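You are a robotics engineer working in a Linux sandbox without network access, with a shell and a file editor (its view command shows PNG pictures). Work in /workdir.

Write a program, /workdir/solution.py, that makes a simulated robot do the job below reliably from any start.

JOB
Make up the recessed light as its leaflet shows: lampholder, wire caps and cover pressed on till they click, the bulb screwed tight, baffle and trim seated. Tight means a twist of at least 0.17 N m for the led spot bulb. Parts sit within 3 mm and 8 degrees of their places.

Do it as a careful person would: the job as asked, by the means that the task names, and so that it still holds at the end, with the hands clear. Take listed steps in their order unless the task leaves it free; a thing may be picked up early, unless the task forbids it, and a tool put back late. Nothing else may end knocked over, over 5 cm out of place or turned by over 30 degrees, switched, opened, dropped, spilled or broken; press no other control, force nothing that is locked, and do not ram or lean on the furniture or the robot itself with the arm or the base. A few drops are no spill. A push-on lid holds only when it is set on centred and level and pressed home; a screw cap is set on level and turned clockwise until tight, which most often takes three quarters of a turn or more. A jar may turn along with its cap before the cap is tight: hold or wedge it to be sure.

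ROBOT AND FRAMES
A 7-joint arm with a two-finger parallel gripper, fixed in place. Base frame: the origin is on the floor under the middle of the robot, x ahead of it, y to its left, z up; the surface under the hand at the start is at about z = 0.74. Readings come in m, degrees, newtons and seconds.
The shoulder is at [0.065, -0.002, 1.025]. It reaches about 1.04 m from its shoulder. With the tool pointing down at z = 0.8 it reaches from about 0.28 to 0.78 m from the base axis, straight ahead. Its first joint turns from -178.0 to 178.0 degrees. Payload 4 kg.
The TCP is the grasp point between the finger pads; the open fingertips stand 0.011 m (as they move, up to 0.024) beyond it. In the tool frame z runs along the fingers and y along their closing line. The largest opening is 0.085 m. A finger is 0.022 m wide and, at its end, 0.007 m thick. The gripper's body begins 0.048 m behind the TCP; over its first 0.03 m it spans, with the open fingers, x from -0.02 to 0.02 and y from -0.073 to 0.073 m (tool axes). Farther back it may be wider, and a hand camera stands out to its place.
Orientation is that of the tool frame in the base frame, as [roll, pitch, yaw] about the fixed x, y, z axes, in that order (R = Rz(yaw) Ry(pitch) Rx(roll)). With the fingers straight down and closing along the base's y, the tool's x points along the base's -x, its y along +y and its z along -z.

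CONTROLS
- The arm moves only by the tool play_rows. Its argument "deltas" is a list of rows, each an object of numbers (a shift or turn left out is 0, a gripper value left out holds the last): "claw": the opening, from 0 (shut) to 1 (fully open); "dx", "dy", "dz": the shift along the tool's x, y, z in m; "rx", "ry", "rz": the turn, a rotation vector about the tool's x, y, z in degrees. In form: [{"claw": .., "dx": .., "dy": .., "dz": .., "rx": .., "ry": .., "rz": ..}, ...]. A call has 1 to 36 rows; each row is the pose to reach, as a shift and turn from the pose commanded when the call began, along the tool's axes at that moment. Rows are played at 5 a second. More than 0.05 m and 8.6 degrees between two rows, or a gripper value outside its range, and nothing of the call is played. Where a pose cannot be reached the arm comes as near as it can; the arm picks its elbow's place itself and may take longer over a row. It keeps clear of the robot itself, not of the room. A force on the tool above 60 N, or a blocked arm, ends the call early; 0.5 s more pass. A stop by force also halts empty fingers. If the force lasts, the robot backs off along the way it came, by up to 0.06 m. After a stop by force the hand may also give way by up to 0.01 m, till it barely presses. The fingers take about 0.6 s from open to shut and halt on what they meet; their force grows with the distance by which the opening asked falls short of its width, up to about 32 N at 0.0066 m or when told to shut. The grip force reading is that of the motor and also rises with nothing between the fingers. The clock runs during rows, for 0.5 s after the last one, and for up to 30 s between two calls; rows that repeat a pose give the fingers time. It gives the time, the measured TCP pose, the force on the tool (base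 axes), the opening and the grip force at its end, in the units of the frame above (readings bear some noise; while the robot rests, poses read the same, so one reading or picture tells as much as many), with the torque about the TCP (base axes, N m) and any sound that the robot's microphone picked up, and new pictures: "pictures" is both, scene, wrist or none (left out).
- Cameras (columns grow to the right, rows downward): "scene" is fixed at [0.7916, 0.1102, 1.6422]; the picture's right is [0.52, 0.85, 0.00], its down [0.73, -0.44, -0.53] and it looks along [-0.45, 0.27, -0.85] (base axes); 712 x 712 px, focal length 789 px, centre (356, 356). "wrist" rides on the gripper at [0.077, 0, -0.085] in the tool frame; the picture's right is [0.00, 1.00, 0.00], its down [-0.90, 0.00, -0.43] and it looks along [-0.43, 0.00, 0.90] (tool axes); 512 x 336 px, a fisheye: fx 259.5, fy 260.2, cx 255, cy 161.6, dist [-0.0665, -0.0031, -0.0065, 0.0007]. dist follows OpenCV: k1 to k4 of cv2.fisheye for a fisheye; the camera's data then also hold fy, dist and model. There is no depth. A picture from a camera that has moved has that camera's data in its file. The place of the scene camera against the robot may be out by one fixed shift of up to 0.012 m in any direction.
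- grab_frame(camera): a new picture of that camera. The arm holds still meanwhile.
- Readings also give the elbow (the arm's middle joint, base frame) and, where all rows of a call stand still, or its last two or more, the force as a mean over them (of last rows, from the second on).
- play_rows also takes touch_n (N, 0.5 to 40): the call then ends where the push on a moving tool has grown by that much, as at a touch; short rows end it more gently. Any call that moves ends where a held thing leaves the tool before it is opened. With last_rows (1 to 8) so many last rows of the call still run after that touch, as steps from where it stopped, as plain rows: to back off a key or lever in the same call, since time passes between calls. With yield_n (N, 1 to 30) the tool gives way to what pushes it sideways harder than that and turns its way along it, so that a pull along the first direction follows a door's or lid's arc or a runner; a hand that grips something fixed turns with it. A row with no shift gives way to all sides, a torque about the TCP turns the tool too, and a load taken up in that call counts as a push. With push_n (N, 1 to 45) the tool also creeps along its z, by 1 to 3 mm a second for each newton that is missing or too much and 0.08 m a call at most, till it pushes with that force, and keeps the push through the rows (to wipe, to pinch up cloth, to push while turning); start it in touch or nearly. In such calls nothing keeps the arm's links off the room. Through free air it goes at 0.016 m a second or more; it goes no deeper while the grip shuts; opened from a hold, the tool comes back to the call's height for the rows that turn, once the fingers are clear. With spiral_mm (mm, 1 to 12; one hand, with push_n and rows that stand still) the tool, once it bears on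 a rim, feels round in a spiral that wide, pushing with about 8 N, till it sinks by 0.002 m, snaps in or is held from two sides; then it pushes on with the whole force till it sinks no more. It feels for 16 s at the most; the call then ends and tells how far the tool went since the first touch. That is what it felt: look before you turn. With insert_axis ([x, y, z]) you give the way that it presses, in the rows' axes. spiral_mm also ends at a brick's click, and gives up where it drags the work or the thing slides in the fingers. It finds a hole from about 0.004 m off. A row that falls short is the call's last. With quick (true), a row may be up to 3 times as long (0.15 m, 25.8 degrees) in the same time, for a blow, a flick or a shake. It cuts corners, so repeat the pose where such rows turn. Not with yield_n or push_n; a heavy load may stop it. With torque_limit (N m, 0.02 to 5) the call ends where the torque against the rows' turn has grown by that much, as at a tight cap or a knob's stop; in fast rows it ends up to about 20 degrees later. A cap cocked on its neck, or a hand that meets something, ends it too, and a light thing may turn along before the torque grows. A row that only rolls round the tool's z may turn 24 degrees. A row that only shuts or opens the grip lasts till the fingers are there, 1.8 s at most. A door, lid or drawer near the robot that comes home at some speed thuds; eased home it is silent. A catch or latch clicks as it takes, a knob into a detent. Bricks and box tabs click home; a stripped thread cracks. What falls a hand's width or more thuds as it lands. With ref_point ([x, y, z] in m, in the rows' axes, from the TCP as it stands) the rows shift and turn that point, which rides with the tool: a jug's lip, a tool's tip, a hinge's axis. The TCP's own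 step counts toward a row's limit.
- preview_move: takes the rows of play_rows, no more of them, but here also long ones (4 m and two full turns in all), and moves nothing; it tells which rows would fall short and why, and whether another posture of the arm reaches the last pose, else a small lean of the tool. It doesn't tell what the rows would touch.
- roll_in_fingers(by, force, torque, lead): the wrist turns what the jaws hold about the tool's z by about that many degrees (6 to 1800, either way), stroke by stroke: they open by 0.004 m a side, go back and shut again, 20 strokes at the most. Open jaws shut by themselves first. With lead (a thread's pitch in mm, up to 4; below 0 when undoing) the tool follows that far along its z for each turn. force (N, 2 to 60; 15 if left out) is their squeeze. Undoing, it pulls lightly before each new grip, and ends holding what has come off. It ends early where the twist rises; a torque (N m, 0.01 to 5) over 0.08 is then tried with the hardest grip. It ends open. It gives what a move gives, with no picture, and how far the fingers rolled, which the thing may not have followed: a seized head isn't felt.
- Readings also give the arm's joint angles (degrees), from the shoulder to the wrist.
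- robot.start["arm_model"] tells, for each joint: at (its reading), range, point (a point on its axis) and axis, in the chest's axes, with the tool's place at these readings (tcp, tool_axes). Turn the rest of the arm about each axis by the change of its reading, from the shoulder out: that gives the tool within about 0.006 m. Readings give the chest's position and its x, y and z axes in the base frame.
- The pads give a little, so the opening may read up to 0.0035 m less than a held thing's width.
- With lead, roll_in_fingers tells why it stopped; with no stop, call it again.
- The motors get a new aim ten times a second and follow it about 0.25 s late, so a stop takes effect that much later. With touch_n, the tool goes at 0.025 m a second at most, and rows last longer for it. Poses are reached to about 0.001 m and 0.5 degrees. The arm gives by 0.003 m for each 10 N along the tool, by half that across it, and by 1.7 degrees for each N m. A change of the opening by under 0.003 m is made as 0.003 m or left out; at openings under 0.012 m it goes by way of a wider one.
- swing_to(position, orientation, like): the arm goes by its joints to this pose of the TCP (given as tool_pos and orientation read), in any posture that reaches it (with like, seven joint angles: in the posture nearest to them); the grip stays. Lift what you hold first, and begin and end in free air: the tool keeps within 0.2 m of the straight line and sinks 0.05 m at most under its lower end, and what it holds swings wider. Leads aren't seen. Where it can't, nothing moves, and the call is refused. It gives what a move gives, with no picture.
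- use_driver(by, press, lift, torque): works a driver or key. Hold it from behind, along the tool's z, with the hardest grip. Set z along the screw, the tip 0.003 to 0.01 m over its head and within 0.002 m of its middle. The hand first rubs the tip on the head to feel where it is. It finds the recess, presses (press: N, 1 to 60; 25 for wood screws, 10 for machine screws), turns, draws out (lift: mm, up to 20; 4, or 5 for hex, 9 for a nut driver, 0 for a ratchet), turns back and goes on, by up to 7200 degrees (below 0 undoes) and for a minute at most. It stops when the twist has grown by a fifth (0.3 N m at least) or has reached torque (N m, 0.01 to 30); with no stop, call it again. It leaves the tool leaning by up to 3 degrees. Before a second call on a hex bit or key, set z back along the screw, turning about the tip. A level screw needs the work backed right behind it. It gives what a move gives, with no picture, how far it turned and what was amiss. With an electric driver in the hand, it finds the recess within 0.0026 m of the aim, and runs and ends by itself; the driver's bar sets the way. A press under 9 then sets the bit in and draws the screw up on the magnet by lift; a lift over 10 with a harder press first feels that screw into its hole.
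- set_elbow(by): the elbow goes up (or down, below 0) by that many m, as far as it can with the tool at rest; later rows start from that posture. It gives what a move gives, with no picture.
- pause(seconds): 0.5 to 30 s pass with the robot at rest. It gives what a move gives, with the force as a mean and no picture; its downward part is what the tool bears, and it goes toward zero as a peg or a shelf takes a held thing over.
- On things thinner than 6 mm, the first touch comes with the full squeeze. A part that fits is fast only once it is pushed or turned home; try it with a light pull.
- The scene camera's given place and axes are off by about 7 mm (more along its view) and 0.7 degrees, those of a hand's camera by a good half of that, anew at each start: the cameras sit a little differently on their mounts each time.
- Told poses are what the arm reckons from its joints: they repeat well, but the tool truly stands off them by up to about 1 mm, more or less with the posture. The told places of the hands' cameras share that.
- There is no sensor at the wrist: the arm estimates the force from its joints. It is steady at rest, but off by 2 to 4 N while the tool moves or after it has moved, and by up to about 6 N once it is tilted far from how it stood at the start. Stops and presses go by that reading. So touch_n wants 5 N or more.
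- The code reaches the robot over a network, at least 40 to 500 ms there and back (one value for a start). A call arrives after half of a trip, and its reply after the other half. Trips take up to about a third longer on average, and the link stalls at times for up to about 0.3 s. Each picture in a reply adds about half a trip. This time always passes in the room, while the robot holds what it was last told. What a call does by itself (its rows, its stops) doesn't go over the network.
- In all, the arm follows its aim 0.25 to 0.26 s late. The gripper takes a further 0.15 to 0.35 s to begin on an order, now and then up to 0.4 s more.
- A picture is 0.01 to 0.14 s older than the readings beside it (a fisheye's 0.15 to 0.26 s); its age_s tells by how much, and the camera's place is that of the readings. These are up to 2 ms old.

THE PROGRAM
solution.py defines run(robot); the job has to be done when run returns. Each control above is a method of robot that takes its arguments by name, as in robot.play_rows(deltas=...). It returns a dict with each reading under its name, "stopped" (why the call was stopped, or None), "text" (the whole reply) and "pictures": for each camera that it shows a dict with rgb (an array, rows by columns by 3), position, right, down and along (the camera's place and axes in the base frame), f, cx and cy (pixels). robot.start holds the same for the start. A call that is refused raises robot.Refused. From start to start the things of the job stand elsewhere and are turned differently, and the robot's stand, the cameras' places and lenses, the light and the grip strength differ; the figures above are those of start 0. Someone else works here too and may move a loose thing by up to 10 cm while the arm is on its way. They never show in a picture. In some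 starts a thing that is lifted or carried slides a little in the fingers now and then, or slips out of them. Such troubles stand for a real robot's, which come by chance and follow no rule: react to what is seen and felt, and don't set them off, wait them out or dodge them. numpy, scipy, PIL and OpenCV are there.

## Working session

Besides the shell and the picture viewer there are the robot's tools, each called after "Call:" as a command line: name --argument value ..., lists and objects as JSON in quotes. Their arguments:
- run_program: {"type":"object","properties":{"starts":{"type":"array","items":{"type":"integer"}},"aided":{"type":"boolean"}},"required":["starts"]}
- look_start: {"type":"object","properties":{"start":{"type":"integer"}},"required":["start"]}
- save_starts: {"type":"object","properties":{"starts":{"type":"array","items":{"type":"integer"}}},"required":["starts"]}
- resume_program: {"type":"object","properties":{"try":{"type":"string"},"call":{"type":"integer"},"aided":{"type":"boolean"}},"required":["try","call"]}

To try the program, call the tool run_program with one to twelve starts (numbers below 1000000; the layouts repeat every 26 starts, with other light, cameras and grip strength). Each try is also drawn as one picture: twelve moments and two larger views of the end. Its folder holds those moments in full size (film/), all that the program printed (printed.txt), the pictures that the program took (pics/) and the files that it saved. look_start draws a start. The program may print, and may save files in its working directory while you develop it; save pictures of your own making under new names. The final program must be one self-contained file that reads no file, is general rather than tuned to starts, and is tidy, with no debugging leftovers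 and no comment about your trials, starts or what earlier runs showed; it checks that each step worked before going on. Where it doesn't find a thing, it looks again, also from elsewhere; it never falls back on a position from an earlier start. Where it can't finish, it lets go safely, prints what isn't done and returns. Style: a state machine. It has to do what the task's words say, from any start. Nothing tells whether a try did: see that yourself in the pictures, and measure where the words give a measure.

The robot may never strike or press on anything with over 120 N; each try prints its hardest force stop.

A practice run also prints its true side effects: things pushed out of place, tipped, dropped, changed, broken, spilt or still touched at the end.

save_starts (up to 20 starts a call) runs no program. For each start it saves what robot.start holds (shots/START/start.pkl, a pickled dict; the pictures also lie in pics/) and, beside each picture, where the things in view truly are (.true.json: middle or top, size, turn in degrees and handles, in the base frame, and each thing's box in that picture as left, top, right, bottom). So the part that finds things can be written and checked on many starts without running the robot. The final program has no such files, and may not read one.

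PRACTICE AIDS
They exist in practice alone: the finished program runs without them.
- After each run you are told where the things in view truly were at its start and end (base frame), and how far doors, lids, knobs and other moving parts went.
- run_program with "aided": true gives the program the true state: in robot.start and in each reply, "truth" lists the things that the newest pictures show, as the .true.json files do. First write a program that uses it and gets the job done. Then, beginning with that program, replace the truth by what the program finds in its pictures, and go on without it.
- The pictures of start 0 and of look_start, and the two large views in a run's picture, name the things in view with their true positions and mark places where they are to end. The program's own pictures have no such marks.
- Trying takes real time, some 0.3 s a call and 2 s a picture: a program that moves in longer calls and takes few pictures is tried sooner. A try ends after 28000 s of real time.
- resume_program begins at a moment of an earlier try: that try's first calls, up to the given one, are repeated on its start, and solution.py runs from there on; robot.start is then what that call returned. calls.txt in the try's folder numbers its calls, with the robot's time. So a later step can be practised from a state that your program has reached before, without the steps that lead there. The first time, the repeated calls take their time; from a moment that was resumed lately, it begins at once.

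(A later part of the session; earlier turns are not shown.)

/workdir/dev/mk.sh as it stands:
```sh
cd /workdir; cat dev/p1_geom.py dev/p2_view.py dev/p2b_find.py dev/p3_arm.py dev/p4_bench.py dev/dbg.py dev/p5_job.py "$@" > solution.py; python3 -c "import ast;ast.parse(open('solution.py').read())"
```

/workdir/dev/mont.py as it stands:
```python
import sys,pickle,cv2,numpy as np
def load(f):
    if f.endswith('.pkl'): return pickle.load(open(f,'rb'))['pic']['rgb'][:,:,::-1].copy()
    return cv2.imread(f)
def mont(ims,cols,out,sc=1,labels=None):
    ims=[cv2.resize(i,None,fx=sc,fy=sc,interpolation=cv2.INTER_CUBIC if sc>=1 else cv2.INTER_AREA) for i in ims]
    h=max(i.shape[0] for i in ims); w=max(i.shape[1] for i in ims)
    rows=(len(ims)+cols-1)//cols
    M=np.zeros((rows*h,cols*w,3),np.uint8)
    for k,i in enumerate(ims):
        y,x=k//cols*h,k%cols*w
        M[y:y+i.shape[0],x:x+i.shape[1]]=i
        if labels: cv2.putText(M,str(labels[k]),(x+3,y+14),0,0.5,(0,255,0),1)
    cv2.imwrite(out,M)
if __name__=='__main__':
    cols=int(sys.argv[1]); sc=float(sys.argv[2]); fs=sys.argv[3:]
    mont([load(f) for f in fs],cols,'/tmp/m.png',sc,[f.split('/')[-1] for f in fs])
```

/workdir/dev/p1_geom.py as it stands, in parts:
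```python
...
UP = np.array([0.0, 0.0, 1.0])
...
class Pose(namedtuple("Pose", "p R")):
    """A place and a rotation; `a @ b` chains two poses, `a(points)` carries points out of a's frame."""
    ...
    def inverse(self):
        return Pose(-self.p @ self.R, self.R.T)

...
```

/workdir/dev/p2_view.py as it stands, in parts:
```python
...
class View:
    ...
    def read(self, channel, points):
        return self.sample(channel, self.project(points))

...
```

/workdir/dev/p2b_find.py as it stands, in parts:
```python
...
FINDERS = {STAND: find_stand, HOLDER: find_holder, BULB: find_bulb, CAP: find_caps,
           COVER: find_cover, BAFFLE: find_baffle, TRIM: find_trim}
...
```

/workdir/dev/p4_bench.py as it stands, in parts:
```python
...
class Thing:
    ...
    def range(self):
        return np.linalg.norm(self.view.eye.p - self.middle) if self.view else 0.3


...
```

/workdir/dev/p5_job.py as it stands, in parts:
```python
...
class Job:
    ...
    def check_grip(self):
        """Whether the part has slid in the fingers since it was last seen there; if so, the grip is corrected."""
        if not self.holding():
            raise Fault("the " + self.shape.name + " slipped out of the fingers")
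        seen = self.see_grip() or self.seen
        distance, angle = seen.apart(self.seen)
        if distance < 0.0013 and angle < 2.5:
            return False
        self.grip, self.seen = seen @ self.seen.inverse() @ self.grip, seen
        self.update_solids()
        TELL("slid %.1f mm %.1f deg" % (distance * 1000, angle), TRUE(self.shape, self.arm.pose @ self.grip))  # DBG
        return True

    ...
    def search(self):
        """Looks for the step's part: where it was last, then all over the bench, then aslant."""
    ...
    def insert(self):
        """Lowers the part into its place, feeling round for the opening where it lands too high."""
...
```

View /workdir/runs/022_start1/film.png

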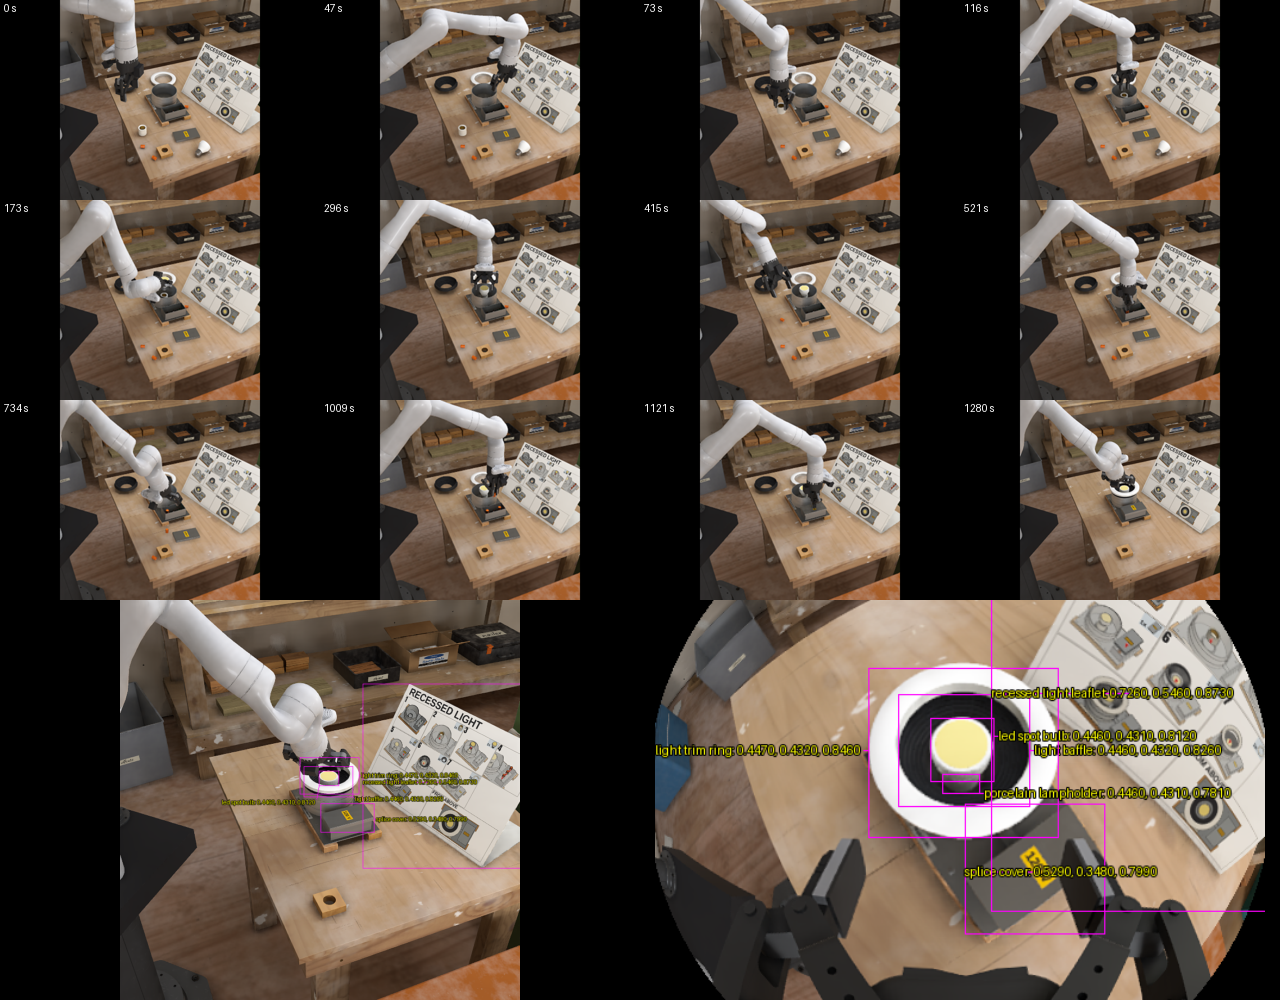

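```bash
cd /workdir; cat > dev/lg.sh <<'E'
# lg.sh rundir-prefix [pattern]: notes of a run
for d in /workdir/runs/$1; do echo "# $d"
grep -E "^(##|====)" $d/log.txt | grep -v "## pic" | sed 's/true-est/T/; s/^## //; s/  */ /g; s/\(\.[0-9][0-9]\)[0-9][0-9]\b/\1/g' | awk '/^====/{st=$2"/"$3; next}{print st": "$0}' | grep -E "${2:-.}" | cut -c1-${3:-150}; done
E
sh dev/lg.sh 022_start1 "landed|pushed|proud|pressed|spiral|seat|bulb/screw|measured|pre q"; grep -h "rolled" runs/022_start*/log.txt | sed 's/.*| fingers/fingers/' 
```

```text
# /workdir/runs/022_start1
lampholder/measure: measured 0.80 0.87 sense [0.3, 0.3] T [-0.5 0.5 0. ] tilt 0/0.0 dyaw 116
lampholder/pick: pre q 0.79 [-0.385 0.71 0. ] T [-0.1 -0.2 0. ] tilt 0/0.0 dyaw 116
lampholder/insert: landed 1.49
lampholder/insert: pushed 1.29
lampholder/press: proud 0.53 0
lampholder/press: pressed 20 -0.56 1
bulb/measure: measured 0.97 0.97 sense T [-0.7 -0.4 -1. ] tilt 74/74.0 dyaw 179
bulb/pick: pre q 0.98 [-0.62 0.67 0. ] T [-0.4 -1. -1. ] tilt 74/74.0 dyaw -180
bulb/insert: landed 4.94
bulb/insert: pushed 1.24
bulb/screw: bulb 0.93 [-0.24 -0.12 1.19] T [ 0.1 0. -1.2] tilt 0/0.0 dyaw -30
bulb/screw: proud -0.80
cap/measure: measured 0.81 0.77 sense [0.144, 0.171] T [-0.8 0.6 0. ] tilt 90/90.0 dyaw 1
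cap/measure: measured 0.81 0.77 sense [0.145, 0.171, 0.159] T [-0.8 0.6 0. ] tilt 90/90.0 dyaw 0
cap/pick: pre q 1.00 [-0.803 -0.29 0. ] T [-0. 0.8 0. ] tilt 90/90.0 dyaw 0
cap/set_down: landed -0.27
cap/measure: measured 0.92 1.00 sense [-0.027, -0.161] T [-0.5 0.1 0. ] tilt 90/90.0 dyaw -90
cap/measure: measured 0.93 0.99 sense [-0.028, -0.161, -0.212] T [-0.5 -0.1 0. ] tilt 90/90.0 dyaw -90
cap/pick: pre q 0.81 [-0.71 0.579 0. ] T [ 0.3 -0.6 0. ] tilt 90/90.0 dyaw 90
cap/set_down: landed -0.66
cap/measure: measured 1.00 1.00 sense [0.08, 0.08] T [-0.5 0.2 -0.5] tilt 0/0.0 dyaw -52
cap/pick: pre q 1.00 [-0.41 0.32 0. ] T [-0.1 -0.1 -0.5] tilt 0/0.0 dyaw -52
cap/insert: landed 0.70
cap/insert: pushed 0.60
cap/press: proud 0.50 0
cap/press: pressed 20 0.20 0
cap/press: pressed 32 -0.90 1
cap/measure: measured 0.89 1.00 sense [-0.124, -0.191] T [-0.7 0.5 0. ] tilt 90/90.0 dyaw 180
cap/measure: measured 0.90 1.00 sense [-0.122, -0.191, -0.213] T [-0.7 0.6 0. ] tilt 90/90.0 dyaw 180
cap/pick: pre q 1.00 [-0.47 -0.10 0. ] T [-0.3 0.8 0. ] tilt 90/90.0 dyaw -0
cap/set_down: landed -0.00
cap/measure: measured 1.00 1.00 sense [0.105, 0.214] T [-0.8 -0. 0. ] tilt 90/90.0 dyaw -91
cap/measure: measured 1.00 1.00 sense [0.108, 0.214, 0.142] T [-0.8 0.1 0. ] tilt 90/90.0 dyaw -90
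cap/pick: pre q 1.00 [0.11 1.16 0. ] T [-0.9 -1.1 0. ] tilt 90/90.0 dyaw -90
cap/set_down: landed -0.39
cap/measure: measured 1.00 1.00 sense [0.08, 0.08] T [-0.8 -0.2 -0.5] tilt 0/0.0 dyaw 130
cap/pick: pre q 0.97 [-0.43 0.15 0. ] T [-0.3 -0.3 -0.5] tilt 0/0.0 dyaw 130
cap/measure: measured 1.00 1.00 sense [0.08, 0.173] T [-0. 0.6 -0.5] tilt 0/0.0 dyaw 130
cap/pick: pre q 1.00 [0.87 0.09 0. ] T [-0.9 0.5 -0.5] tilt 0/0.0 dyaw 130
cap/insert: landed 1.72
cap/insert: pushed 1.53
cap/press: proud 0.40 0
cap/press: pressed 20 0.10 0
cap/press: pressed 32 -1.00 1
cap/measure: measured 0.97 1.00 sense [-0.073, -0.141] T [-0.2 -0.1 0. ] tilt 90/90.0 dyaw 179
cap/measure: measured 0.98 0.97 sense [-0.072, -0.141, -0.243] T [-0.2 -0.1 0. ] tilt 90/90.0 dyaw 180
cap/pick: pre q 0.97 [0.22 0.54 0. ] T [-0.5 -0.7 0. ] tilt 90/90.0 dyaw -0
cap/set_down: landed -0.05
cap/measure: measured 1.00 1.00 sense [-0.105, -0.226] T [-0.2 -0.8 0. ] tilt 90/90.0 dyaw 89
cap/measure: measured 1.00 1.00 sense [-0.105, -0.227, -0.199] T [-0.3 -0.6 0. ] tilt 90/90.0 dyaw 90
cap/pick: pre q 1.00 [ 0.63 -1.55 0. ] T [-0.9 0.9 0. ] tilt 90/90.0 dyaw -90
cap/set_down: landed -1.13
cap/measure: measured 1.00 1.00 sense [0.08, 0.08] T [-0.4 0.1 -0.5] tilt 0/0.0 dyaw 131
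cap/pick: pre q 1.00 [-0.49 0.18 0. ] T [ 0.1 -0.1 -0.5] tilt 0/0.0 dyaw 131
cap/insert: landed 1.90
cap/insert: pushed 1.60
cap/press: proud 0.50 0
cap/press: pressed 20 -1.00 1
cover/measure: measured 0.81 0.81 sense T [ 0.1 -0.5 -0.5] tilt 0/0.0 dyaw -90
cover/pick: pre q 0.98 [-0.012 -0.59 0. ] T [ 0.2 0.1 -0.5] tilt 0/0.0 dyaw -90
cover/insert: landed 5.58
cover/insert: pushed 4.78
cover/insert: !! spiral 4.78
cover/insert: spiralled -3.31
cover/press: proud 0.40 0
cover/press: pressed 20 -0.90 1
baffle/measure: measured 1.00 1.00 sense T [-0.8 0.6 -0.5] tilt 0/0.0 dyaw -19
baffle/pick: pre q 1.00 [-0.35 0.95 0. ] T [-0.4 -0.4 -0.5] tilt 0/0.0 dyaw -19
baffle/insert: landed 0.17
baffle/insert: pushed -0.03
baffle/seat: seat 0.59 [ 0.54 -0.11 0.33] T [-0.4 0.2 -0.3] tilt 0/1.0 dyaw 86
trim/measure: measured 0.91 0.92 sense T [-0.7 0.3 0. ] tilt 0/0.0 dyaw 44
trim/pick: pre q 0.95 [0.16 0.52 0. ] T [-0.8 -0.3 0. ] tilt 0/0.0 dyaw 44
trim/insert: landed -0.09
trim/insert: pushed -1.60
trim/seat: seat 0.86 [ 1.57 0.05 -1.30] T [-0.7 1. 1.3] tilt 0/1.0 dyaw 177
fingers rolled: 890.0 | strokes: 6
fingers rolled: 181.0 | strokes: 4 | stopped: the twist at the wrist rose to the torque asked for
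fingers rolled: 1.0 | strokes: 2 | stopped: the twist at the wrist rose to the torque asked for
fingers rolled: 900.0 | strokes: 6
fingers rolled: 144.0 | strokes: 3 | stopped: the twist at the wrist rose to the torque asked for
fingers rolled: 2.0 | strokes: 2 | stopped: the twist at the wrist rose to the torque asked for
```

```bash
cd /workdir; sed -i 's/TELL("slid/NOTE("slid/' dev/p5_job.py; sh dev/mk.sh; du -sh runs; df -h /workdir | tail -1
```

```text
990M	runs
/dev/vda        252G  2.5G   79G   4% /
```

Call:
run_program --starts '[2,3,6,9,12,20,23,24]' --aided true

```text
start 2: the program ran to its end; ended at 810 s after 344 calls; force stops 0; side effects: cl cap2 on the floor; picture: runs/023_start2/film.png
truly, at the start (base frame, m): light baffle middle [0.149, 0.545, 0.758], turned 163.0 degrees; light trim ring middle [0.272, 0.752, 0.749], turned 129.0 degrees; porcelain lampholder middle [0.253, 0.456, 0.759], turned -54.0 degrees; led spot bulb middle [0.612, 0.337, 0.76], turned 72.0 degrees; push-on wire cap middle [0.31, 0.417, 0.747], turned -164.0 degrees; push-on wire cap middle [0.417, 0.21, 0.747], turned -22.0 degrees; push-on wire cap middle [0.543, 0.416, 0.747], turned 139.0 degrees; splice cover middle [0.456, 0.367, 0.745], turned 163.0 degrees
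truly, at the end (base frame, m): light baffle middle [0.149, 0.545, 0.758], turned 163.0 degrees; light trim ring middle [0.272, 0.752, 0.749], turned 129.0 degrees; porcelain lampholder middle [0.34, 0.537, 0.781], turned 61.0 degrees; led spot bulb middle [0.34, 0.537, 0.812], turned -36.0 degrees; push-on wire cap middle [0.4, 0.431, 0.79], turned 5.0 degrees; push-on wire cap middle [0.446, 0.477, 0.79], turned -65.0 degrees; splice cover middle [0.456, 0.367, 0.745], turned 163.0 degrees; recessed light leaflet middle [0.592, 0.737, 0.873], turned -47.0 degrees
bulb/insert t172: spiral 4.9316
cap/carry t546: FAULT a swing was stopped: the held thing left the tool; the commanded pose is now the measured one
cap/search t775: FAULT the wire cap was not found
cap/search t808: FAULT the wire cap was not found
Not done: wire cap, cover, baffle, trim - the wire cap was not found

start 3: the program ran to its end; ended at 905 s after 393 calls; force stops 0; side effects: cl cap0 on the floor; picture: runs/023_start3/film.png
truly, at the start (base frame, m): light baffle middle [0.208, 0.541, 0.758], turned 178.0 degrees; light trim ring middle [0.314, 0.719, 0.749], turned -52.0 degrees; porcelain lampholder middle [0.522, 0.336, 0.759], turned -89.0 degrees; led spot bulb middle [0.438, 0.268, 0.76], turned 32.0 degrees; push-on wire cap middle [0.671, 0.336, 0.747], turned 25.0 degrees; push-on wire cap middle [0.379, 0.351, 0.747], turned 154.0 degrees; push-on wire cap middle [0.492, 0.219, 0.747], turned -88.0 degrees; splice cover middle [0.755, 0.435, 0.745], turned -76.0 degrees
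truly, at the end (base frame, m): light baffle middle [0.208, 0.541, 0.758], turned 178.0 degrees; light trim ring middle [0.314, 0.719, 0.749], turned -52.0 degrees; porcelain lampholder middle [0.41, 0.537, 0.781], turned 90.0 degrees; led spot bulb middle [0.41, 0.537, 0.812], turned -32.0 degrees; push-on wire cap middle [0.47, 0.431, 0.79], turned -175.0 degrees; push-on wire cap middle [0.517, 0.477, 0.79], turned 8.0 degrees; splice cover middle [0.755, 0.435, 0.745], turned -76.0 degrees; recessed light leaflet middle [0.586, 0.793, 0.873], turned -41.0 degrees
cap/pick t527: FAULT a move was stopped: stopped in row 6: the held thing left the tool; the commanded pose is now the measured one
cap/measure t630: not where it was 0.3333 [0.5878 0.312  0.747 ] true-est [90.2 -8.   0. ] tilt 90/90.0 dyaw -88
cap/locate t640: not where it was 0.6042 [0.4636 0.2998 0.767 ] true-est [ -0.6   1.2 -20. ] tilt 88/90.0 dyaw 81
cap/locate t772: not where it was 0.8542 [0.6723 0.3045 0.767 ] true-est [  5.7  -0.5 -20. ] tilt 90/90.0 dyaw 89
cap/carry t826: FAULT a swing was stopped: the held thing left the tool; the commanded pose is now the measured one
cap/search t866: FAULT the wire cap was not found
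cap/search t905: FAULT the wire cap was not found
Not done: wire cap, cover, baffle, trim - the wire cap was not found

start 6: the program ran to its end; ended at 919 s after 375 calls; force stops 0; side effects: cl cap1 on the floor; picture: runs/023_start6/film.png
truly, at the start (base frame, m): light baffle middle [0.32, 0.488, 0.758], turned 178.0 degrees; light trim ring middle [0.554, 0.627, 0.749], turned -166.0 degrees; porcelain lampholder middle [0.569, 0.266, 0.759], turned -13.0 degrees; led spot bulb middle [0.284, 0.029, 0.76], turned 85.0 degrees; push-on wire cap middle [0.404, 0.204, 0.747], turned 41.0 degrees; push-on wire cap middle [0.283, 0.346, 0.747], turned -7.0 degrees; push-on wire cap middle [0.561, 0.371, 0.747], turned -59.0 degrees; splice cover middle [0.501, 0.094, 0.745], turned -28.0 degrees
truly, at the end (base frame, m): light baffle middle [0.32, 0.488, 0.758], turned 178.0 degrees; light trim ring middle [0.554, 0.627, 0.749], turned -166.0 degrees; porcelain lampholder middle [0.47, 0.39, 0.781], turned -105.0 degrees; led spot bulb middle [0.47, 0.39, 0.812], turned -57.0 degrees; push-on wire cap middle [0.434, 0.166, 0.749], turned -95.0 degrees; push-on wire cap middle [0.641, 0.149, 0.747], turned -146.0 degrees; splice cover middle [0.501, 0.094, 0.745], turned -28.0 degrees; recessed light leaflet middle [0.771, 0.413, 0.873], turned -93.0 degrees
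truly, parts that move: job box lid turns from 0 (shut) to 95 (open) degrees: 0 at the start, 0 to 0 on the way, 0 at the end
bulb/insert t172: spiral 6.1265
cap/pick t331: moved? 0.0000
cap/carry t472: FAULT a swing was stopped: the held thing left the tool; the commanded pose is now the measured one
cap/carry t594: FAULT a swing was stopped: the held thing left the tool; the commanded pose is now the measured one
cap/carry t700: FAULT a swing was stopped: the held thing left the tool; the commanded pose is now the measured one
cap/locate t707: not where it was 0.8542 [0.4517 0.1736 0.767 ] true-est [  7.3 -13.6 -20. ] tilt 88/90.0 dyaw -92
cap/pick t861: FAULT the wire cap was taken up too often
cap/pick t889: FAULT the wire cap was taken up too often
cap/pick t917: FAULT the wire cap was taken up too often
Not done: wire cap, wire cap, wire cap, cover, baffle, trim - the wire cap was taken up too often

start 9: the program ran to its end; ended at 1088 s after 522 calls; force stops 0; side effects: none; picture: runs/023_start9/film.png
truly, at the start (base frame, m): light baffle middle [0.081, 0.595, 0.758], turned 157.0 degrees; light trim ring middle [0.232, 0.762, 0.749], turned -43.0 degrees; porcelain lampholder middle [0.552, 0.228, 0.759], turned -16.0 degrees; led spot bulb middle [0.187, 0.513, 0.76], turned 121.0 degrees; push-on wire cap middle [0.266, 0.348, 0.747], turned -165.0 degrees; push-on wire cap middle [0.539, 0.461, 0.747], turned 28.0 degrees; push-on wire cap middle [0.465, 0.542, 0.747], turned -43.0 degrees; splice cover middle [0.425, 0.282, 0.745], turned 143.0 degrees
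truly, at the end (base frame, m): light baffle middle [0.081, 0.595, 0.758], turned 157.0 degrees; light trim ring middle [0.232, 0.762, 0.749], turned -43.0 degrees; porcelain lampholder middle [0.34, 0.537, 0.781], turned 156.0 degrees; led spot bulb middle [0.34, 0.537, 0.812], turned -38.0 degrees; splice cover middle [0.427, 0.458, 0.803], turned 134.0 degrees; recessed light leaflet middle [0.608, 0.711, 0.873], turned -52.0 degrees
cap/locate t523: not where it was 0.9514 [0.5378 0.3955 0.747 ] true-est [  0.2 -17.5   0. ] tilt 88/90.0 dyaw 125
cap/carry t763: FAULT a swing was stopped: the held thing left the tool; the commanded pose is now the measured one
cover/press t1018: FAULT the cover did not click home
cover/locate t1023: not where it was 0.9010 [0.4236 0.453  0.799 ] true-est [3.4 5.  4. ] tilt 5/0.0 dyaw 89
cover/search t1052: FAULT the cover was not found
cover/search t1088: FAULT the cover was not found
Not done: cover, baffle, trim - the cover was not found

start 12: the program ran to its end; ended at 293 s after 164 calls; force stops 0; side effects: none; picture: runs/023_start12/film.png
truly, at the start (base frame, m): light baffle middle [0.176, 0.56, 0.758], turned 68.0 degrees; light trim ring middle [0.309, 0.705, 0.749], turned 46.0 degrees; porcelain lampholder middle [0.526, 0.071, 0.759], turned -79.0 degrees; led spot bulb middle [0.371, 0.358, 0.76], turned 129.0 degrees; push-on wire cap middle [0.563, 0.444, 0.747], turned 109.0 degrees; push-on wire cap middle [0.396, 0.281, 0.747], turned 33.0 degrees; push-on wire cap middle [0.679, 0.18, 0.747], turned 78.0 degrees; splice cover middle [0.747, 0.39, 0.745], turned 9.0 degrees
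truly, at the end (base frame, m): light baffle middle [0.176, 0.56, 0.758], turned 68.0 degrees; light trim ring middle [0.309, 0.705, 0.749], turned 46.0 degrees; porcelain lampholder middle [0.41, 0.467, 0.781], turned -143.0 degrees; led spot bulb middle [0.402, 0.486, 0.818], turned -132.0 degrees; push-on wire cap middle [0.563, 0.444, 0.747], turned 109.0 degrees; push-on wire cap middle [0.396, 0.281, 0.747], turned 33.0 degrees; push-on wire cap middle [0.679, 0.18, 0.747], turned 78.0 degrees; splice cover middle [0.747, 0.39, 0.745], turned 9.0 degrees; recessed light leaflet middle [0.61, 0.684, 0.873], turned -43.0 degrees
bulb/screw t180: FAULT the bulb did not come tight
bulb/locate t184: not where it was 0.9938 [0.4109 0.4671 0.822 ] true-est [-8.9 18.9 -4. ] tilt 77/0.0 dyaw -87
bulb/locate t223: not where it was 0.6094 [0.4237 0.4331 0.781 ] true-est [-21.7  52.9  37. ] tilt 77/74.0 dyaw -88
bulb/search t257: FAULT the bulb was not found
bulb/search t293: FAULT the bulb was not found
Not done: bulb, wire cap, wire cap, wire cap, cover, baffle, trim - the bulb was not found

start 20: the program ran to its end; ended at 994 s after 472 calls; force stops 0; side effects: none; picture: runs/023_start20/film.png
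truly, at the start (base frame, m): light baffle middle [0.005, 0.617, 0.758], turned -53.0 degrees; light trim ring middle [0.154, 0.73, 0.749], turned 125.0 degrees; porcelain lampholder middle [0.448, 0.43, 0.759], turned -119.0 degrees; led spot bulb middle [0.488, 0.283, 0.76], turned -14.0 degrees; push-on wire cap middle [0.465, 0.197, 0.747], turned -179.0 degrees; push-on wire cap middle [0.138, 0.481, 0.747], turned -1.0 degrees; push-on wire cap middle [0.163, 0.444, 0.747], turned 174.0 degrees; splice cover middle [0.311, 0.328, 0.745], turned -91.0 degrees
truly, at the end (base frame, m): light baffle middle [0.27, 0.537, 0.826], turned 66.0 degrees; light trim ring middle [0.27, 0.538, 0.846], turned 64.0 degrees; porcelain lampholder middle [0.269, 0.537, 0.781], turned 91.0 degrees; led spot bulb middle [0.269, 0.537, 0.812], turned -37.0 degrees; splice cover middle [0.352, 0.454, 0.799], turned -46.0 degrees; recessed light leaflet middle [0.501, 0.715, 0.873], turned -48.0 degrees
cover/insert t856: spiral 7.2519
trim/insert t978: spiral 7.2884
The light is made up.

start 23: the program ran to its end; ended at 967 s after 429 calls; force stops 0; side effects: none; picture: runs/023_start23/film.png
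truly, at the start (base frame, m): light baffle middle [0.394, 0.471, 0.758], turned 178.0 degrees; light trim ring middle [0.557, 0.435, 0.749], turned 87.0 degrees; porcelain lampholder middle [0.618, 0.121, 0.759], turned 24.0 degrees; led spot bulb middle [0.59, -0.12, 0.76], turned -160.0 degrees; push-on wire cap middle [0.45, -0.075, 0.747], turned 102.0 degrees; push-on wire cap middle [0.402, 0.028, 0.747], turned 107.0 degrees; splice cover middle [0.573, -0.022, 0.745], turned -84.0 degrees; recessed light leaflet middle [0.773, 0.18, 0.873], turned -93.0 degrees
truly, at the end (base frame, m): light baffle middle [0.394, 0.471, 0.758], turned 178.0 degrees; light trim ring middle [0.557, 0.435, 0.749], turned 87.0 degrees; porcelain lampholder middle [0.52, 0.24, 0.781], turned 113.0 degrees; led spot bulb middle [0.52, 0.24, 0.812], turned -88.0 degrees; splice cover middle [0.524, 0.121, 0.803], turned -90.0 degrees; recessed light leaflet middle [0.773, 0.18, 0.873], turned -93.0 degrees
bulb/insert t156: spiral 7.1569
cover/press t867: FAULT the cover did not click home
cover/locate t871: not where it was 0.8385 [0.5189 0.1207 0.799 ] true-est [5.1 0.3 4. ] tilt 5/0.0 dyaw -90
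cover/locate t892: not where it was 0.6857 [0.548  0.1442 0.7655] true-est [-24.  -23.2  37.5] tilt 5/0.0 dyaw 92
cover/search t930: FAULT the cover was not found
cover/search t967: FAULT the cover was not found
Not done: cover, baffle, trim - the cover was not found

start 24: the program ran to its end; ended at 1059 s after 467 calls; force stops 0; side effects: none; picture: runs/023_start24/film.png
truly, at the start (base frame, m): light baffle middle [0.356, 0.224, 0.758], turned 113.0 degrees; light trim ring middle [0.436, 0.417, 0.749], turned -139.0 degrees; porcelain lampholder middle [0.671, 0.104, 0.759], turned 111.0 degrees; led spot bulb middle [0.788, -0.04, 0.76], turned 120.0 degrees; push-on wire cap middle [0.654, 0.296, 0.747], turned -126.0 degrees; push-on wire cap middle [0.683, 0.039, 0.747], turned 47.0 degrees; push-on wire cap middle [0.66, -0.127, 0.747], turned 121.0 degrees; splice cover middle [0.821, 0.149, 0.745], turned 17.0 degrees
truly, at the end (base frame, m): light baffle middle [0.356, 0.224, 0.758], turned 113.0 degrees; light trim ring middle [0.436, 0.417, 0.749], turned -139.0 degrees; porcelain lampholder middle [0.552, 0.254, 0.781], turned -59.0 degrees; led spot bulb middle [0.552, 0.254, 0.812], turned -103.0 degrees; push-on wire cap middle [0.612, 0.148, 0.79], turned 174.0 degrees; push-on wire cap middle [0.635, 0.171, 0.79], turned 49.0 degrees; push-on wire cap middle [0.658, 0.194, 0.79], turned 96.0 degrees; splice cover middle [0.821, 0.149, 0.745], turned 17.0 degrees; recessed light leaflet middle [0.812, 0.443, 0.873], turned -48.0 degrees
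cap/carry t581: FAULT a move was stopped: stopped in row 5: the held thing left the tool; the commanded pose is now the measured one
cap/press t858: FAULT the wire cap did not click home
cap/locate t870: not where it was 1.0000 [0.6359 0.1702 0.79  ] true-est [-0.9  0.8  0. ] tilt 0/0.0 dyaw 94
cap/locate t886: not where it was 0.8333 [0.6683 0.1656 0.767 ] true-est [-10.3  28.4  23. ] tilt 0/90.0 dyaw 5
cap/locate t915: not where it was 0.9583 [0.6348 0.1901 0.767 ] true-est [  0.2 -19.1  23. ] tilt 0/90.0 dyaw -49
cap/locate t923: not where it was 0.6250 [0.6338 0.1651 0.7695] true-est [ 1.2  5.9 20.5] tilt 0/0.0 dyaw 49
cap/locate t945: not where it was 0.7083 [0.6519 0.1792 0.767 ] true-est [ 6.1 14.8 23. ] tilt 0/90.0 dyaw -8
cap/locate t984: not where it was 1.0000 [0.6201 0.1746 0.7695] true-est [14.9 -3.6 20.5] tilt 0/0.0 dyaw 49
cap/locate t984: FAULT the wire cap was not found
cap/locate t1014: not where it was 1.0000 [0.6344 0.1896 0.767 ] true-est [  0.6 -18.6  23. ] tilt 0/90.0 dyaw -44
cap/locate t1014: FAULT the wire cap was not found
cap/search t1057: FAULT the wire cap was not found
Not done: wire cap, cover, baffle, trim - the wire cap was not found
```

```bash
cd /workdir; cat > dev/loss.py <<'E'
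import re,glob,sys
# lists each carry: grip width, duration, path, outcome
tot={}
for d in sorted(sum((glob.glob('/workdir/runs/'+a) for a in sys.argv[1:]),[])):
    L=open(d+'/log.txt').read().split('\n'); st=''; hold=None; mv=''
    for i,l in enumerate(L):
        if l.startswith('===='): st=l.split()[1:]
        if l.startswith('## move'): mv=l
        m=re.match(r't: ([\d.]+) \| p: \[([^\]]*)\].*width: ([\d.]+)',l)
        if m:
            t=float(m[1]); p=[float(x) for x in m[2].split()]; w=float(m[3])
            if hold:
                if 'left the tool' in l:
                    ax=re.search(r'tool \[[^\]]*\] \[([^\]]*)\]',mv)[1].split()[2]
                    print(d[-11:],st,f"LOST after {t-hold[0]:.1f}s lift {p[2]-hold[1][2]:.3f} away {((p[0]-hold[1][0])**2+(p[1]-hold[1][1])**2)**.5:.3f} w0 {hold[2]} wlast {last[2]} at {p} axisz {ax} final {mv.split()[2]} dt {t-last[0]:.1f}", 'row' if 'row' in l else 'swing'); hold=None; tot[st[0]][1]+=1
                elif w>hold[2]+0.002: hold=None
                elif abs(w-last[2])>0.00035: print('      ',d[-11:],st,f'width {last[2]}->{w} after {t-hold[0]:.1f}s lift {p[2]-hold[1][2]:.3f}') if '-w' in sys.argv else None
            elif st[1]=='pick' and i+2<len(L) and 'grip q' in L[i+2] and last[2]>w+0.002:
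                hold=(t,p,w); tot.setdefault(st[0],[0,0])[0]+=1
            last=(t,p,w)
print(tot)
E
python3 dev/loss.py "021*" "022*" "023*"
```

```text
Traceback (most recent call last):
  File "/workdir/dev/loss.py", line 18, in <module>
    elif st[1]=='pick' and i+2<len(L) and 'grip q' in L[i+2] and last[2]>w+0.002:
         ~~^^^
IndexError: string index out of range
```

```bash
cd /workdir; cat > dev/slides.py <<'E'
import sys; sys.path.insert(0,'/workdir/dev')
from lib import *
KEY={'lampholder':'lampholder','bulb':'bulb','cap':'cap','cover':'cover','baffle':'baffle','trim':'ring'}
SH={s.name.split()[-1]:s for s in FINDERS}
def carries(pats):
    for d in sorted(sum((glob.glob('/workdir/runs/'+a) for a in pats),[])):
        cur=[]
        for f in sorted(glob.glob(d+'/v*.pkl')):
            x=pickle.load(open(f,'rb'))
            if x['grip'] is None or not x['truth']:
                if cur: yield d,cur
                cur=[]; continue
            n=os.path.basename(f).split('_')[1]; tool=Pose(x['p'],x['R']); est=(tool@Pose(*x['grip']))(SH[n].middle)
            T=[t for t in x['truth'] if KEY[n] in t['name']]
            if T: cur.append((f,n,tool,min(T,key=lambda t:np.linalg.norm(est-t['centre'])),x))
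        if cur: yield d,cur
if __name__=='__main__':
  for d,c in carries(sys.argv[1:]):
    rel=[tool.inverse()(t['centre']) for f,n,tool,t,x in c]
    for k in range(1,len(c)):
        dv=(rel[k]-rel[k-1])*1000
        if np.linalg.norm(dv)>1.9:
            tool=c[k][2]
            print(d[-11:],os.path.basename(c[k][0])[:-4],f"k{k} dt {c[k][4]['t']-c[0][4]['t']:.0f} tool-frame {dv.round(1)} down-in-tool {(-UP@c[k-1][2].R).round(1)}>{(-UP@tool.R).round(1)} tilt {c[k-1][3]['tilt']}>{c[k][3]['tilt']} w {c[k-1][4]['width']}>{c[k][4]['width']}")
E
python3 dev/slides.py "020*" "022*" "023*"
```

```text
/020_start0 v012_lampholder_carry k2 dt 10 tool-frame [0.1 0.9 3.2] down-in-tool [-0.  0.  1.]>[-0.  0.  1.] tilt 0>3 w 0.0372>0.0367
/022_start0 v039_cap_carry k2 dt 15 tool-frame [-1.5  0.1  2. ] down-in-tool [-0.7  0.   0.7]>[0.7 0.  0.7] tilt 90>2 w 0.0136>0.0136
/022_start1 v130_trim_insert k4 dt 25 tool-frame [-0.5 -0.2 -3.1] down-in-tool [ 0. -0.  1.]>[-0.  0.  1.] tilt 0>2 w 0.0229>0.0229
023_start12 v021_bulb_carry k2 dt 18 tool-frame [-23.1  -0.7  15.6] down-in-tool [-0.4 -0.4  0.8]>[ 0.7 -0.   0.7] tilt 74>50 w 0.05>0.05
/023_start2 v013_lampholder_carry k2 dt 19 tool-frame [-1.7  0.2  1.5] down-in-tool [0. 0. 1.]>[ 0. -0.  1.] tilt 0>2 w 0.0372>0.0368
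023_start20 v116_baffle_insert k6 dt 25 tool-frame [ 0.1  0.3 -3.6] down-in-tool [0. 0. 1.]>[ 0.1 -0.   1. ] tilt 2>0 w 0.0079>0.0079
023_start23 v030_cap_pick k1 dt 2 tool-frame [-185.   187.8   -0. ] down-in-tool [0. 0. 1.]>[0. 0. 1.] tilt 90>90 w 0.0224>0.0224
023_start24 v013_lampholder_carry k2 dt 17 tool-frame [-2.4 -1.3  0.7] down-in-tool [-0.  0.  1.]>[0. 0. 1.] tilt 0>0 w 0.0377>0.0367
023_start24 v028_bulb_carry k2 dt 14 tool-frame [-1.3 -1.2  1.2] down-in-tool [-0.5 -0.1  0.9]>[ 0.7 -0.   0.7] tilt 75>2 w 0.0496>0.0496
/023_start3 v013_lampholder_carry k2 dt 17 tool-frame [ 0.3 -1.3  6.4] down-in-tool [-0.  0.  1.]>[ 0. -0.  1.] tilt 0>1 w 0.0368>0.0368
/023_start3 v020_bulb_pick k1 dt 2 tool-frame [-0.8 -0.1  1.8] down-in-tool [-0.3  0.2  0.9]>[-0.3  0.2  0.9] tilt 74>71 w 0.0489>0.0489
/023_start3 v021_bulb_carry k2 dt 12 tool-frame [-1.8 -0.8  0.4] down-in-tool [-0.3  0.2  0.9]>[ 0.8 -0.   0.6] tilt 71>0 w 0.0489>0.0489
/023_start3 v077_cap_carry k2 dt 18 tool-frame [ 1.5  1.3 -0.7] down-in-tool [0.6 0.  0.8]>[-0.8  0.   0.6] tilt 88>4 w 0.014>0.014
/023_start6 v013_lampholder_carry k2 dt 12 tool-frame [ 1.1 -0.2  3. ] down-in-tool [-0.  0.  1.]>[-0.  0.  1.] tilt 0>1 w 0.0368>0.0368
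/023_start6 v063_cap_pick k1 dt 2 tool-frame [-1.4 -0.8  1.4] down-in-tool [-0.7  0.   0.7]>[-0.7  0.   0.7] tilt 90>86 w 0.0136>0.0136
/023_start9 v056_cap_carry k2 dt 12 tool-frame [ -4.8  -0.  -46.8] down-in-tool [ 0. -0.  1.]>[-0. -0.  1.] tilt 90>44 w 0.0141>0.0109
```

```bash
cd /workdir; ls; ls dev; wc -l dev/p*.py dev/dbg.py; cat dev/mk.sh; cat dev/p1_geom.py
```

```text
dev
pics
runs
shots
solution.py
start0
D.pkl
W.pkl
base.py
dbg.py
ev1.py
ev2.py
ev3.py
lg.sh
lib.py
loss.py
meas.py
meas3.py
mk.sh
mont.py
p1_geom.py
p2_view.py
p2b_find.py
p3_arm.py
p4_bench.py
p5_job.py
show.py
slides.py
x1.py
x2.py
x3.py
x4.py
x5.py
x6.py
x7.py
x8.py
x9.py
xlib.py
  151 dev/p1_geom.py
  293 dev/p2_view.py
  223 dev/p2b_find.py
  259 dev/p3_arm.py
  309 dev/p4_bench.py
  449 dev/p5_job.py
   35 dev/dbg.py
 1719 total
cd /workdir; cat dev/p1_geom.py dev/p2_view.py dev/p2b_find.py dev/p3_arm.py dev/p4_bench.py dev/dbg.py dev/p5_job.py "$@" > solution.py; python3 -c "import ast;ast.parse(open('solution.py').read())"
from collections import namedtuple
from functools import lru_cache

import cv2
import numpy as np
from scipy.ndimage import gaussian_filter1d
from scipy.spatial.transform import Rotation

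UP = np.array([0.0, 0.0, 1.0])
TABLE = 0.74


# ---------------------------------------------------------------- geometry

def unit(v):
    v = np.asarray(v, float)
    return v / np.maximum(np.linalg.norm(v, axis=-1, keepdims=True), 1e-12)


def heading(deg):
    a = np.radians(deg)
    return np.stack([np.cos(a), np.sin(a), 0 * a], axis=-1)


def bearing(v):
    return float(np.degrees(np.arctan2(v[1], v[0])))


def wrap(deg, period=360.0):
    return (deg + period / 2) % period - period / 2


def at_height(p, z):
    return np.array([p[0], p[1], z])


def turn(rotvec_deg):
    return Rotation.from_rotvec(np.asarray(rotvec_deg, float), degrees=True).as_matrix()


def angle_between(a, b):
    return float(np.degrees(np.arccos(np.clip(unit(a) @ unit(b), -1, 1))))


def tool_down(yaw, pitch=0.0):
    """Fingers down, camera side toward yaw; pitch > 0 swings the fingers toward the camera side."""
    x = heading(yaw)
    return np.column_stack([x, np.cross(-UP, x), -UP]) @ turn([0, pitch, 0])


class Pose(namedtuple("Pose", "p R")):
    """A place and a rotation; `a @ b` chains two poses, `a(points)` carries points out of a's frame."""

    def __call__(self, points):
        return self.p + np.asarray(points, float) @ self.R.T

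    def __matmul__(self, other):
        return Pose(self(other.p), self.R @ other.R)

    def inverse(self):
        return Pose(-self.p @ self.R, self.R.T)

    def shifted(self, shift):
        return Pose(self.p + shift, self.R)

    def turned(self, R, pivot):
        return Pose(pivot + R @ (self.p - pivot), R @ self.R)

    def apart(self, other):
        """Distance in m and angle in degrees."""
        return np.linalg.norm(self.p - other.p), np.degrees(Rotation.from_matrix(self.R.T @ other.R).magnitude())

    @property
    def axis(self):
        return self.R[:, 2]


def level(p, yaw=0.0):
    return Pose(np.asarray(p, float), turn(UP * yaw))


class Kinematics:
    """The arm's joint chain, for choosing poses and postures that it can hold."""

    def __init__(self, start):
        model = start["arm_model"]
        chest, axes = np.array(start["chest position"]), np.array(start["chest axes"]).T
        self.rest = np.array(model["at"])
        self.range = np.array(model["range"])
        self.points = chest + np.array(model["point"]) @ axes.T
        self.axes = unit(np.array(model["axis"]) @ axes.T)
        self.tcp = chest + axes @ np.array(model["tcp"])
        self.tool = axes @ np.array(model["tool_axes"]).T
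        self.foot = at_height(self.points[0], 0.0)

    def forward(self, q):
        """Tool poses, joint points and joint axes for a batch of postures."""
        R = np.tile(np.eye(3), (len(q), 1, 1))
        t = np.zeros((len(q), 3))
        points, axes = [], []
        for j, (point, axis) in enumerate(zip(self.points, self.axes)):
            points.append(R @ point + t)
            axes.append(R @ axis)
            a = np.radians(q[:, j] - self.rest[j])[:, None, None]
            K = np.cross(np.eye(3), axis)
            R = R @ (np.eye(3) + np.sin(a) * K + (1 - np.cos(a)) * (K @ K))
            t = points[-1] - R @ point
        return R @ self.tcp + t, R @ self.tool, np.stack(points, 1), np.stack(axes, 1)

    def descend(self, q, p, R, steps, elbow_up):
        """Damped least squares from the postures q; gives the postures and whether they arrive."""
        q = q.copy()
        for step in range(steps + 1):
            tcp, tool, points, axes = self.forward(q)
            twist = Rotation.from_matrix(R @ tool.transpose(0, 2, 1)).as_rotvec()
            error = np.hstack([p - tcp, 0.3 * twist])
            if step == steps:
                return q, np.linalg.norm(error, axis=1) < 0.002
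            J = np.concatenate([np.cross(axes, tcp[:, None] - points), 0.3 * axes], 2).transpose(0, 2, 1)
            if elbow_up:
                J[:, :, 2] = 0
            Jt = J.transpose(0, 2, 1)
            dq = np.degrees(Jt @ np.linalg.solve(J @ Jt + 2e-4 * np.eye(6), error[..., None]))[..., 0]
            q += dq / np.maximum(1, np.abs(dq).max(1, keepdims=True) / 25)

    def postures(self, p, R):
        """The best elbow-up posture for each pose, and its margin in degrees (below 0: out of reach)."""
        p, R = np.reshape(p, (-1, 3)), np.reshape(R, (-1, 3, 3))
        wrist = p - 0.31 * R[:, :, 2] - self.foot
        reach, rise = np.hypot(wrist[:, 0], wrist[:, 1]), wrist[:, 2] - self.points[1, 2]
        upper, fore = (np.linalg.norm(self.points[k + 2] - self.points[k]) for k in (1, 3))
        span = np.hypot(reach, rise)
        bend = np.arccos(np.clip((span ** 2 - upper ** 2 - fore ** 2) / (2 * upper * fore), -1, 0.99))
        lean = np.arctan2(reach, rise) - np.arctan2(fore * np.sin(bend), upper + fore * np.cos(bend))
        swivel = np.arctan2(wrist[:, 1], wrist[:, 0]) + np.arcsin(np.minimum(0.02 / reach, 1))
        q = np.degrees(np.column_stack([swivel, lean, 0 * lean, bend, np.zeros((len(p), 3))]))
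        straight = self.forward(q)[1]
        a, b, c = Rotation.from_matrix(straight.transpose(0, 2, 1) @ R).as_euler("ZYZ", degrees=True).T
        both = np.vstack([np.column_stack([q[:, :4], -a + flip, sign * -b, -c + flip])
                          for flip, sign in ((0, 1), (180, -1))])
        both, arrived = self.descend(both, np.vstack([p, p]), np.vstack([R, R]), 7, True)
        both = wrap(both)
        margin = np.where(arrived, self.margin(both), -99.0)
        best = np.argmax((np.minimum(margin, 20) + 5 * (both[:, 5] > 0)).reshape(2, -1), axis=0)
        pick = best * len(p) + np.arange(len(p))
        return both[pick], margin[pick]

    def margin(self, q):
        """Degrees left to the nearest joint limit or straight wrist."""
        limits = np.minimum(q - self.range[:, 0], self.range[:, 1] - q).min(1)
        return np.minimum(limits, np.abs(q[:, 5]))
```

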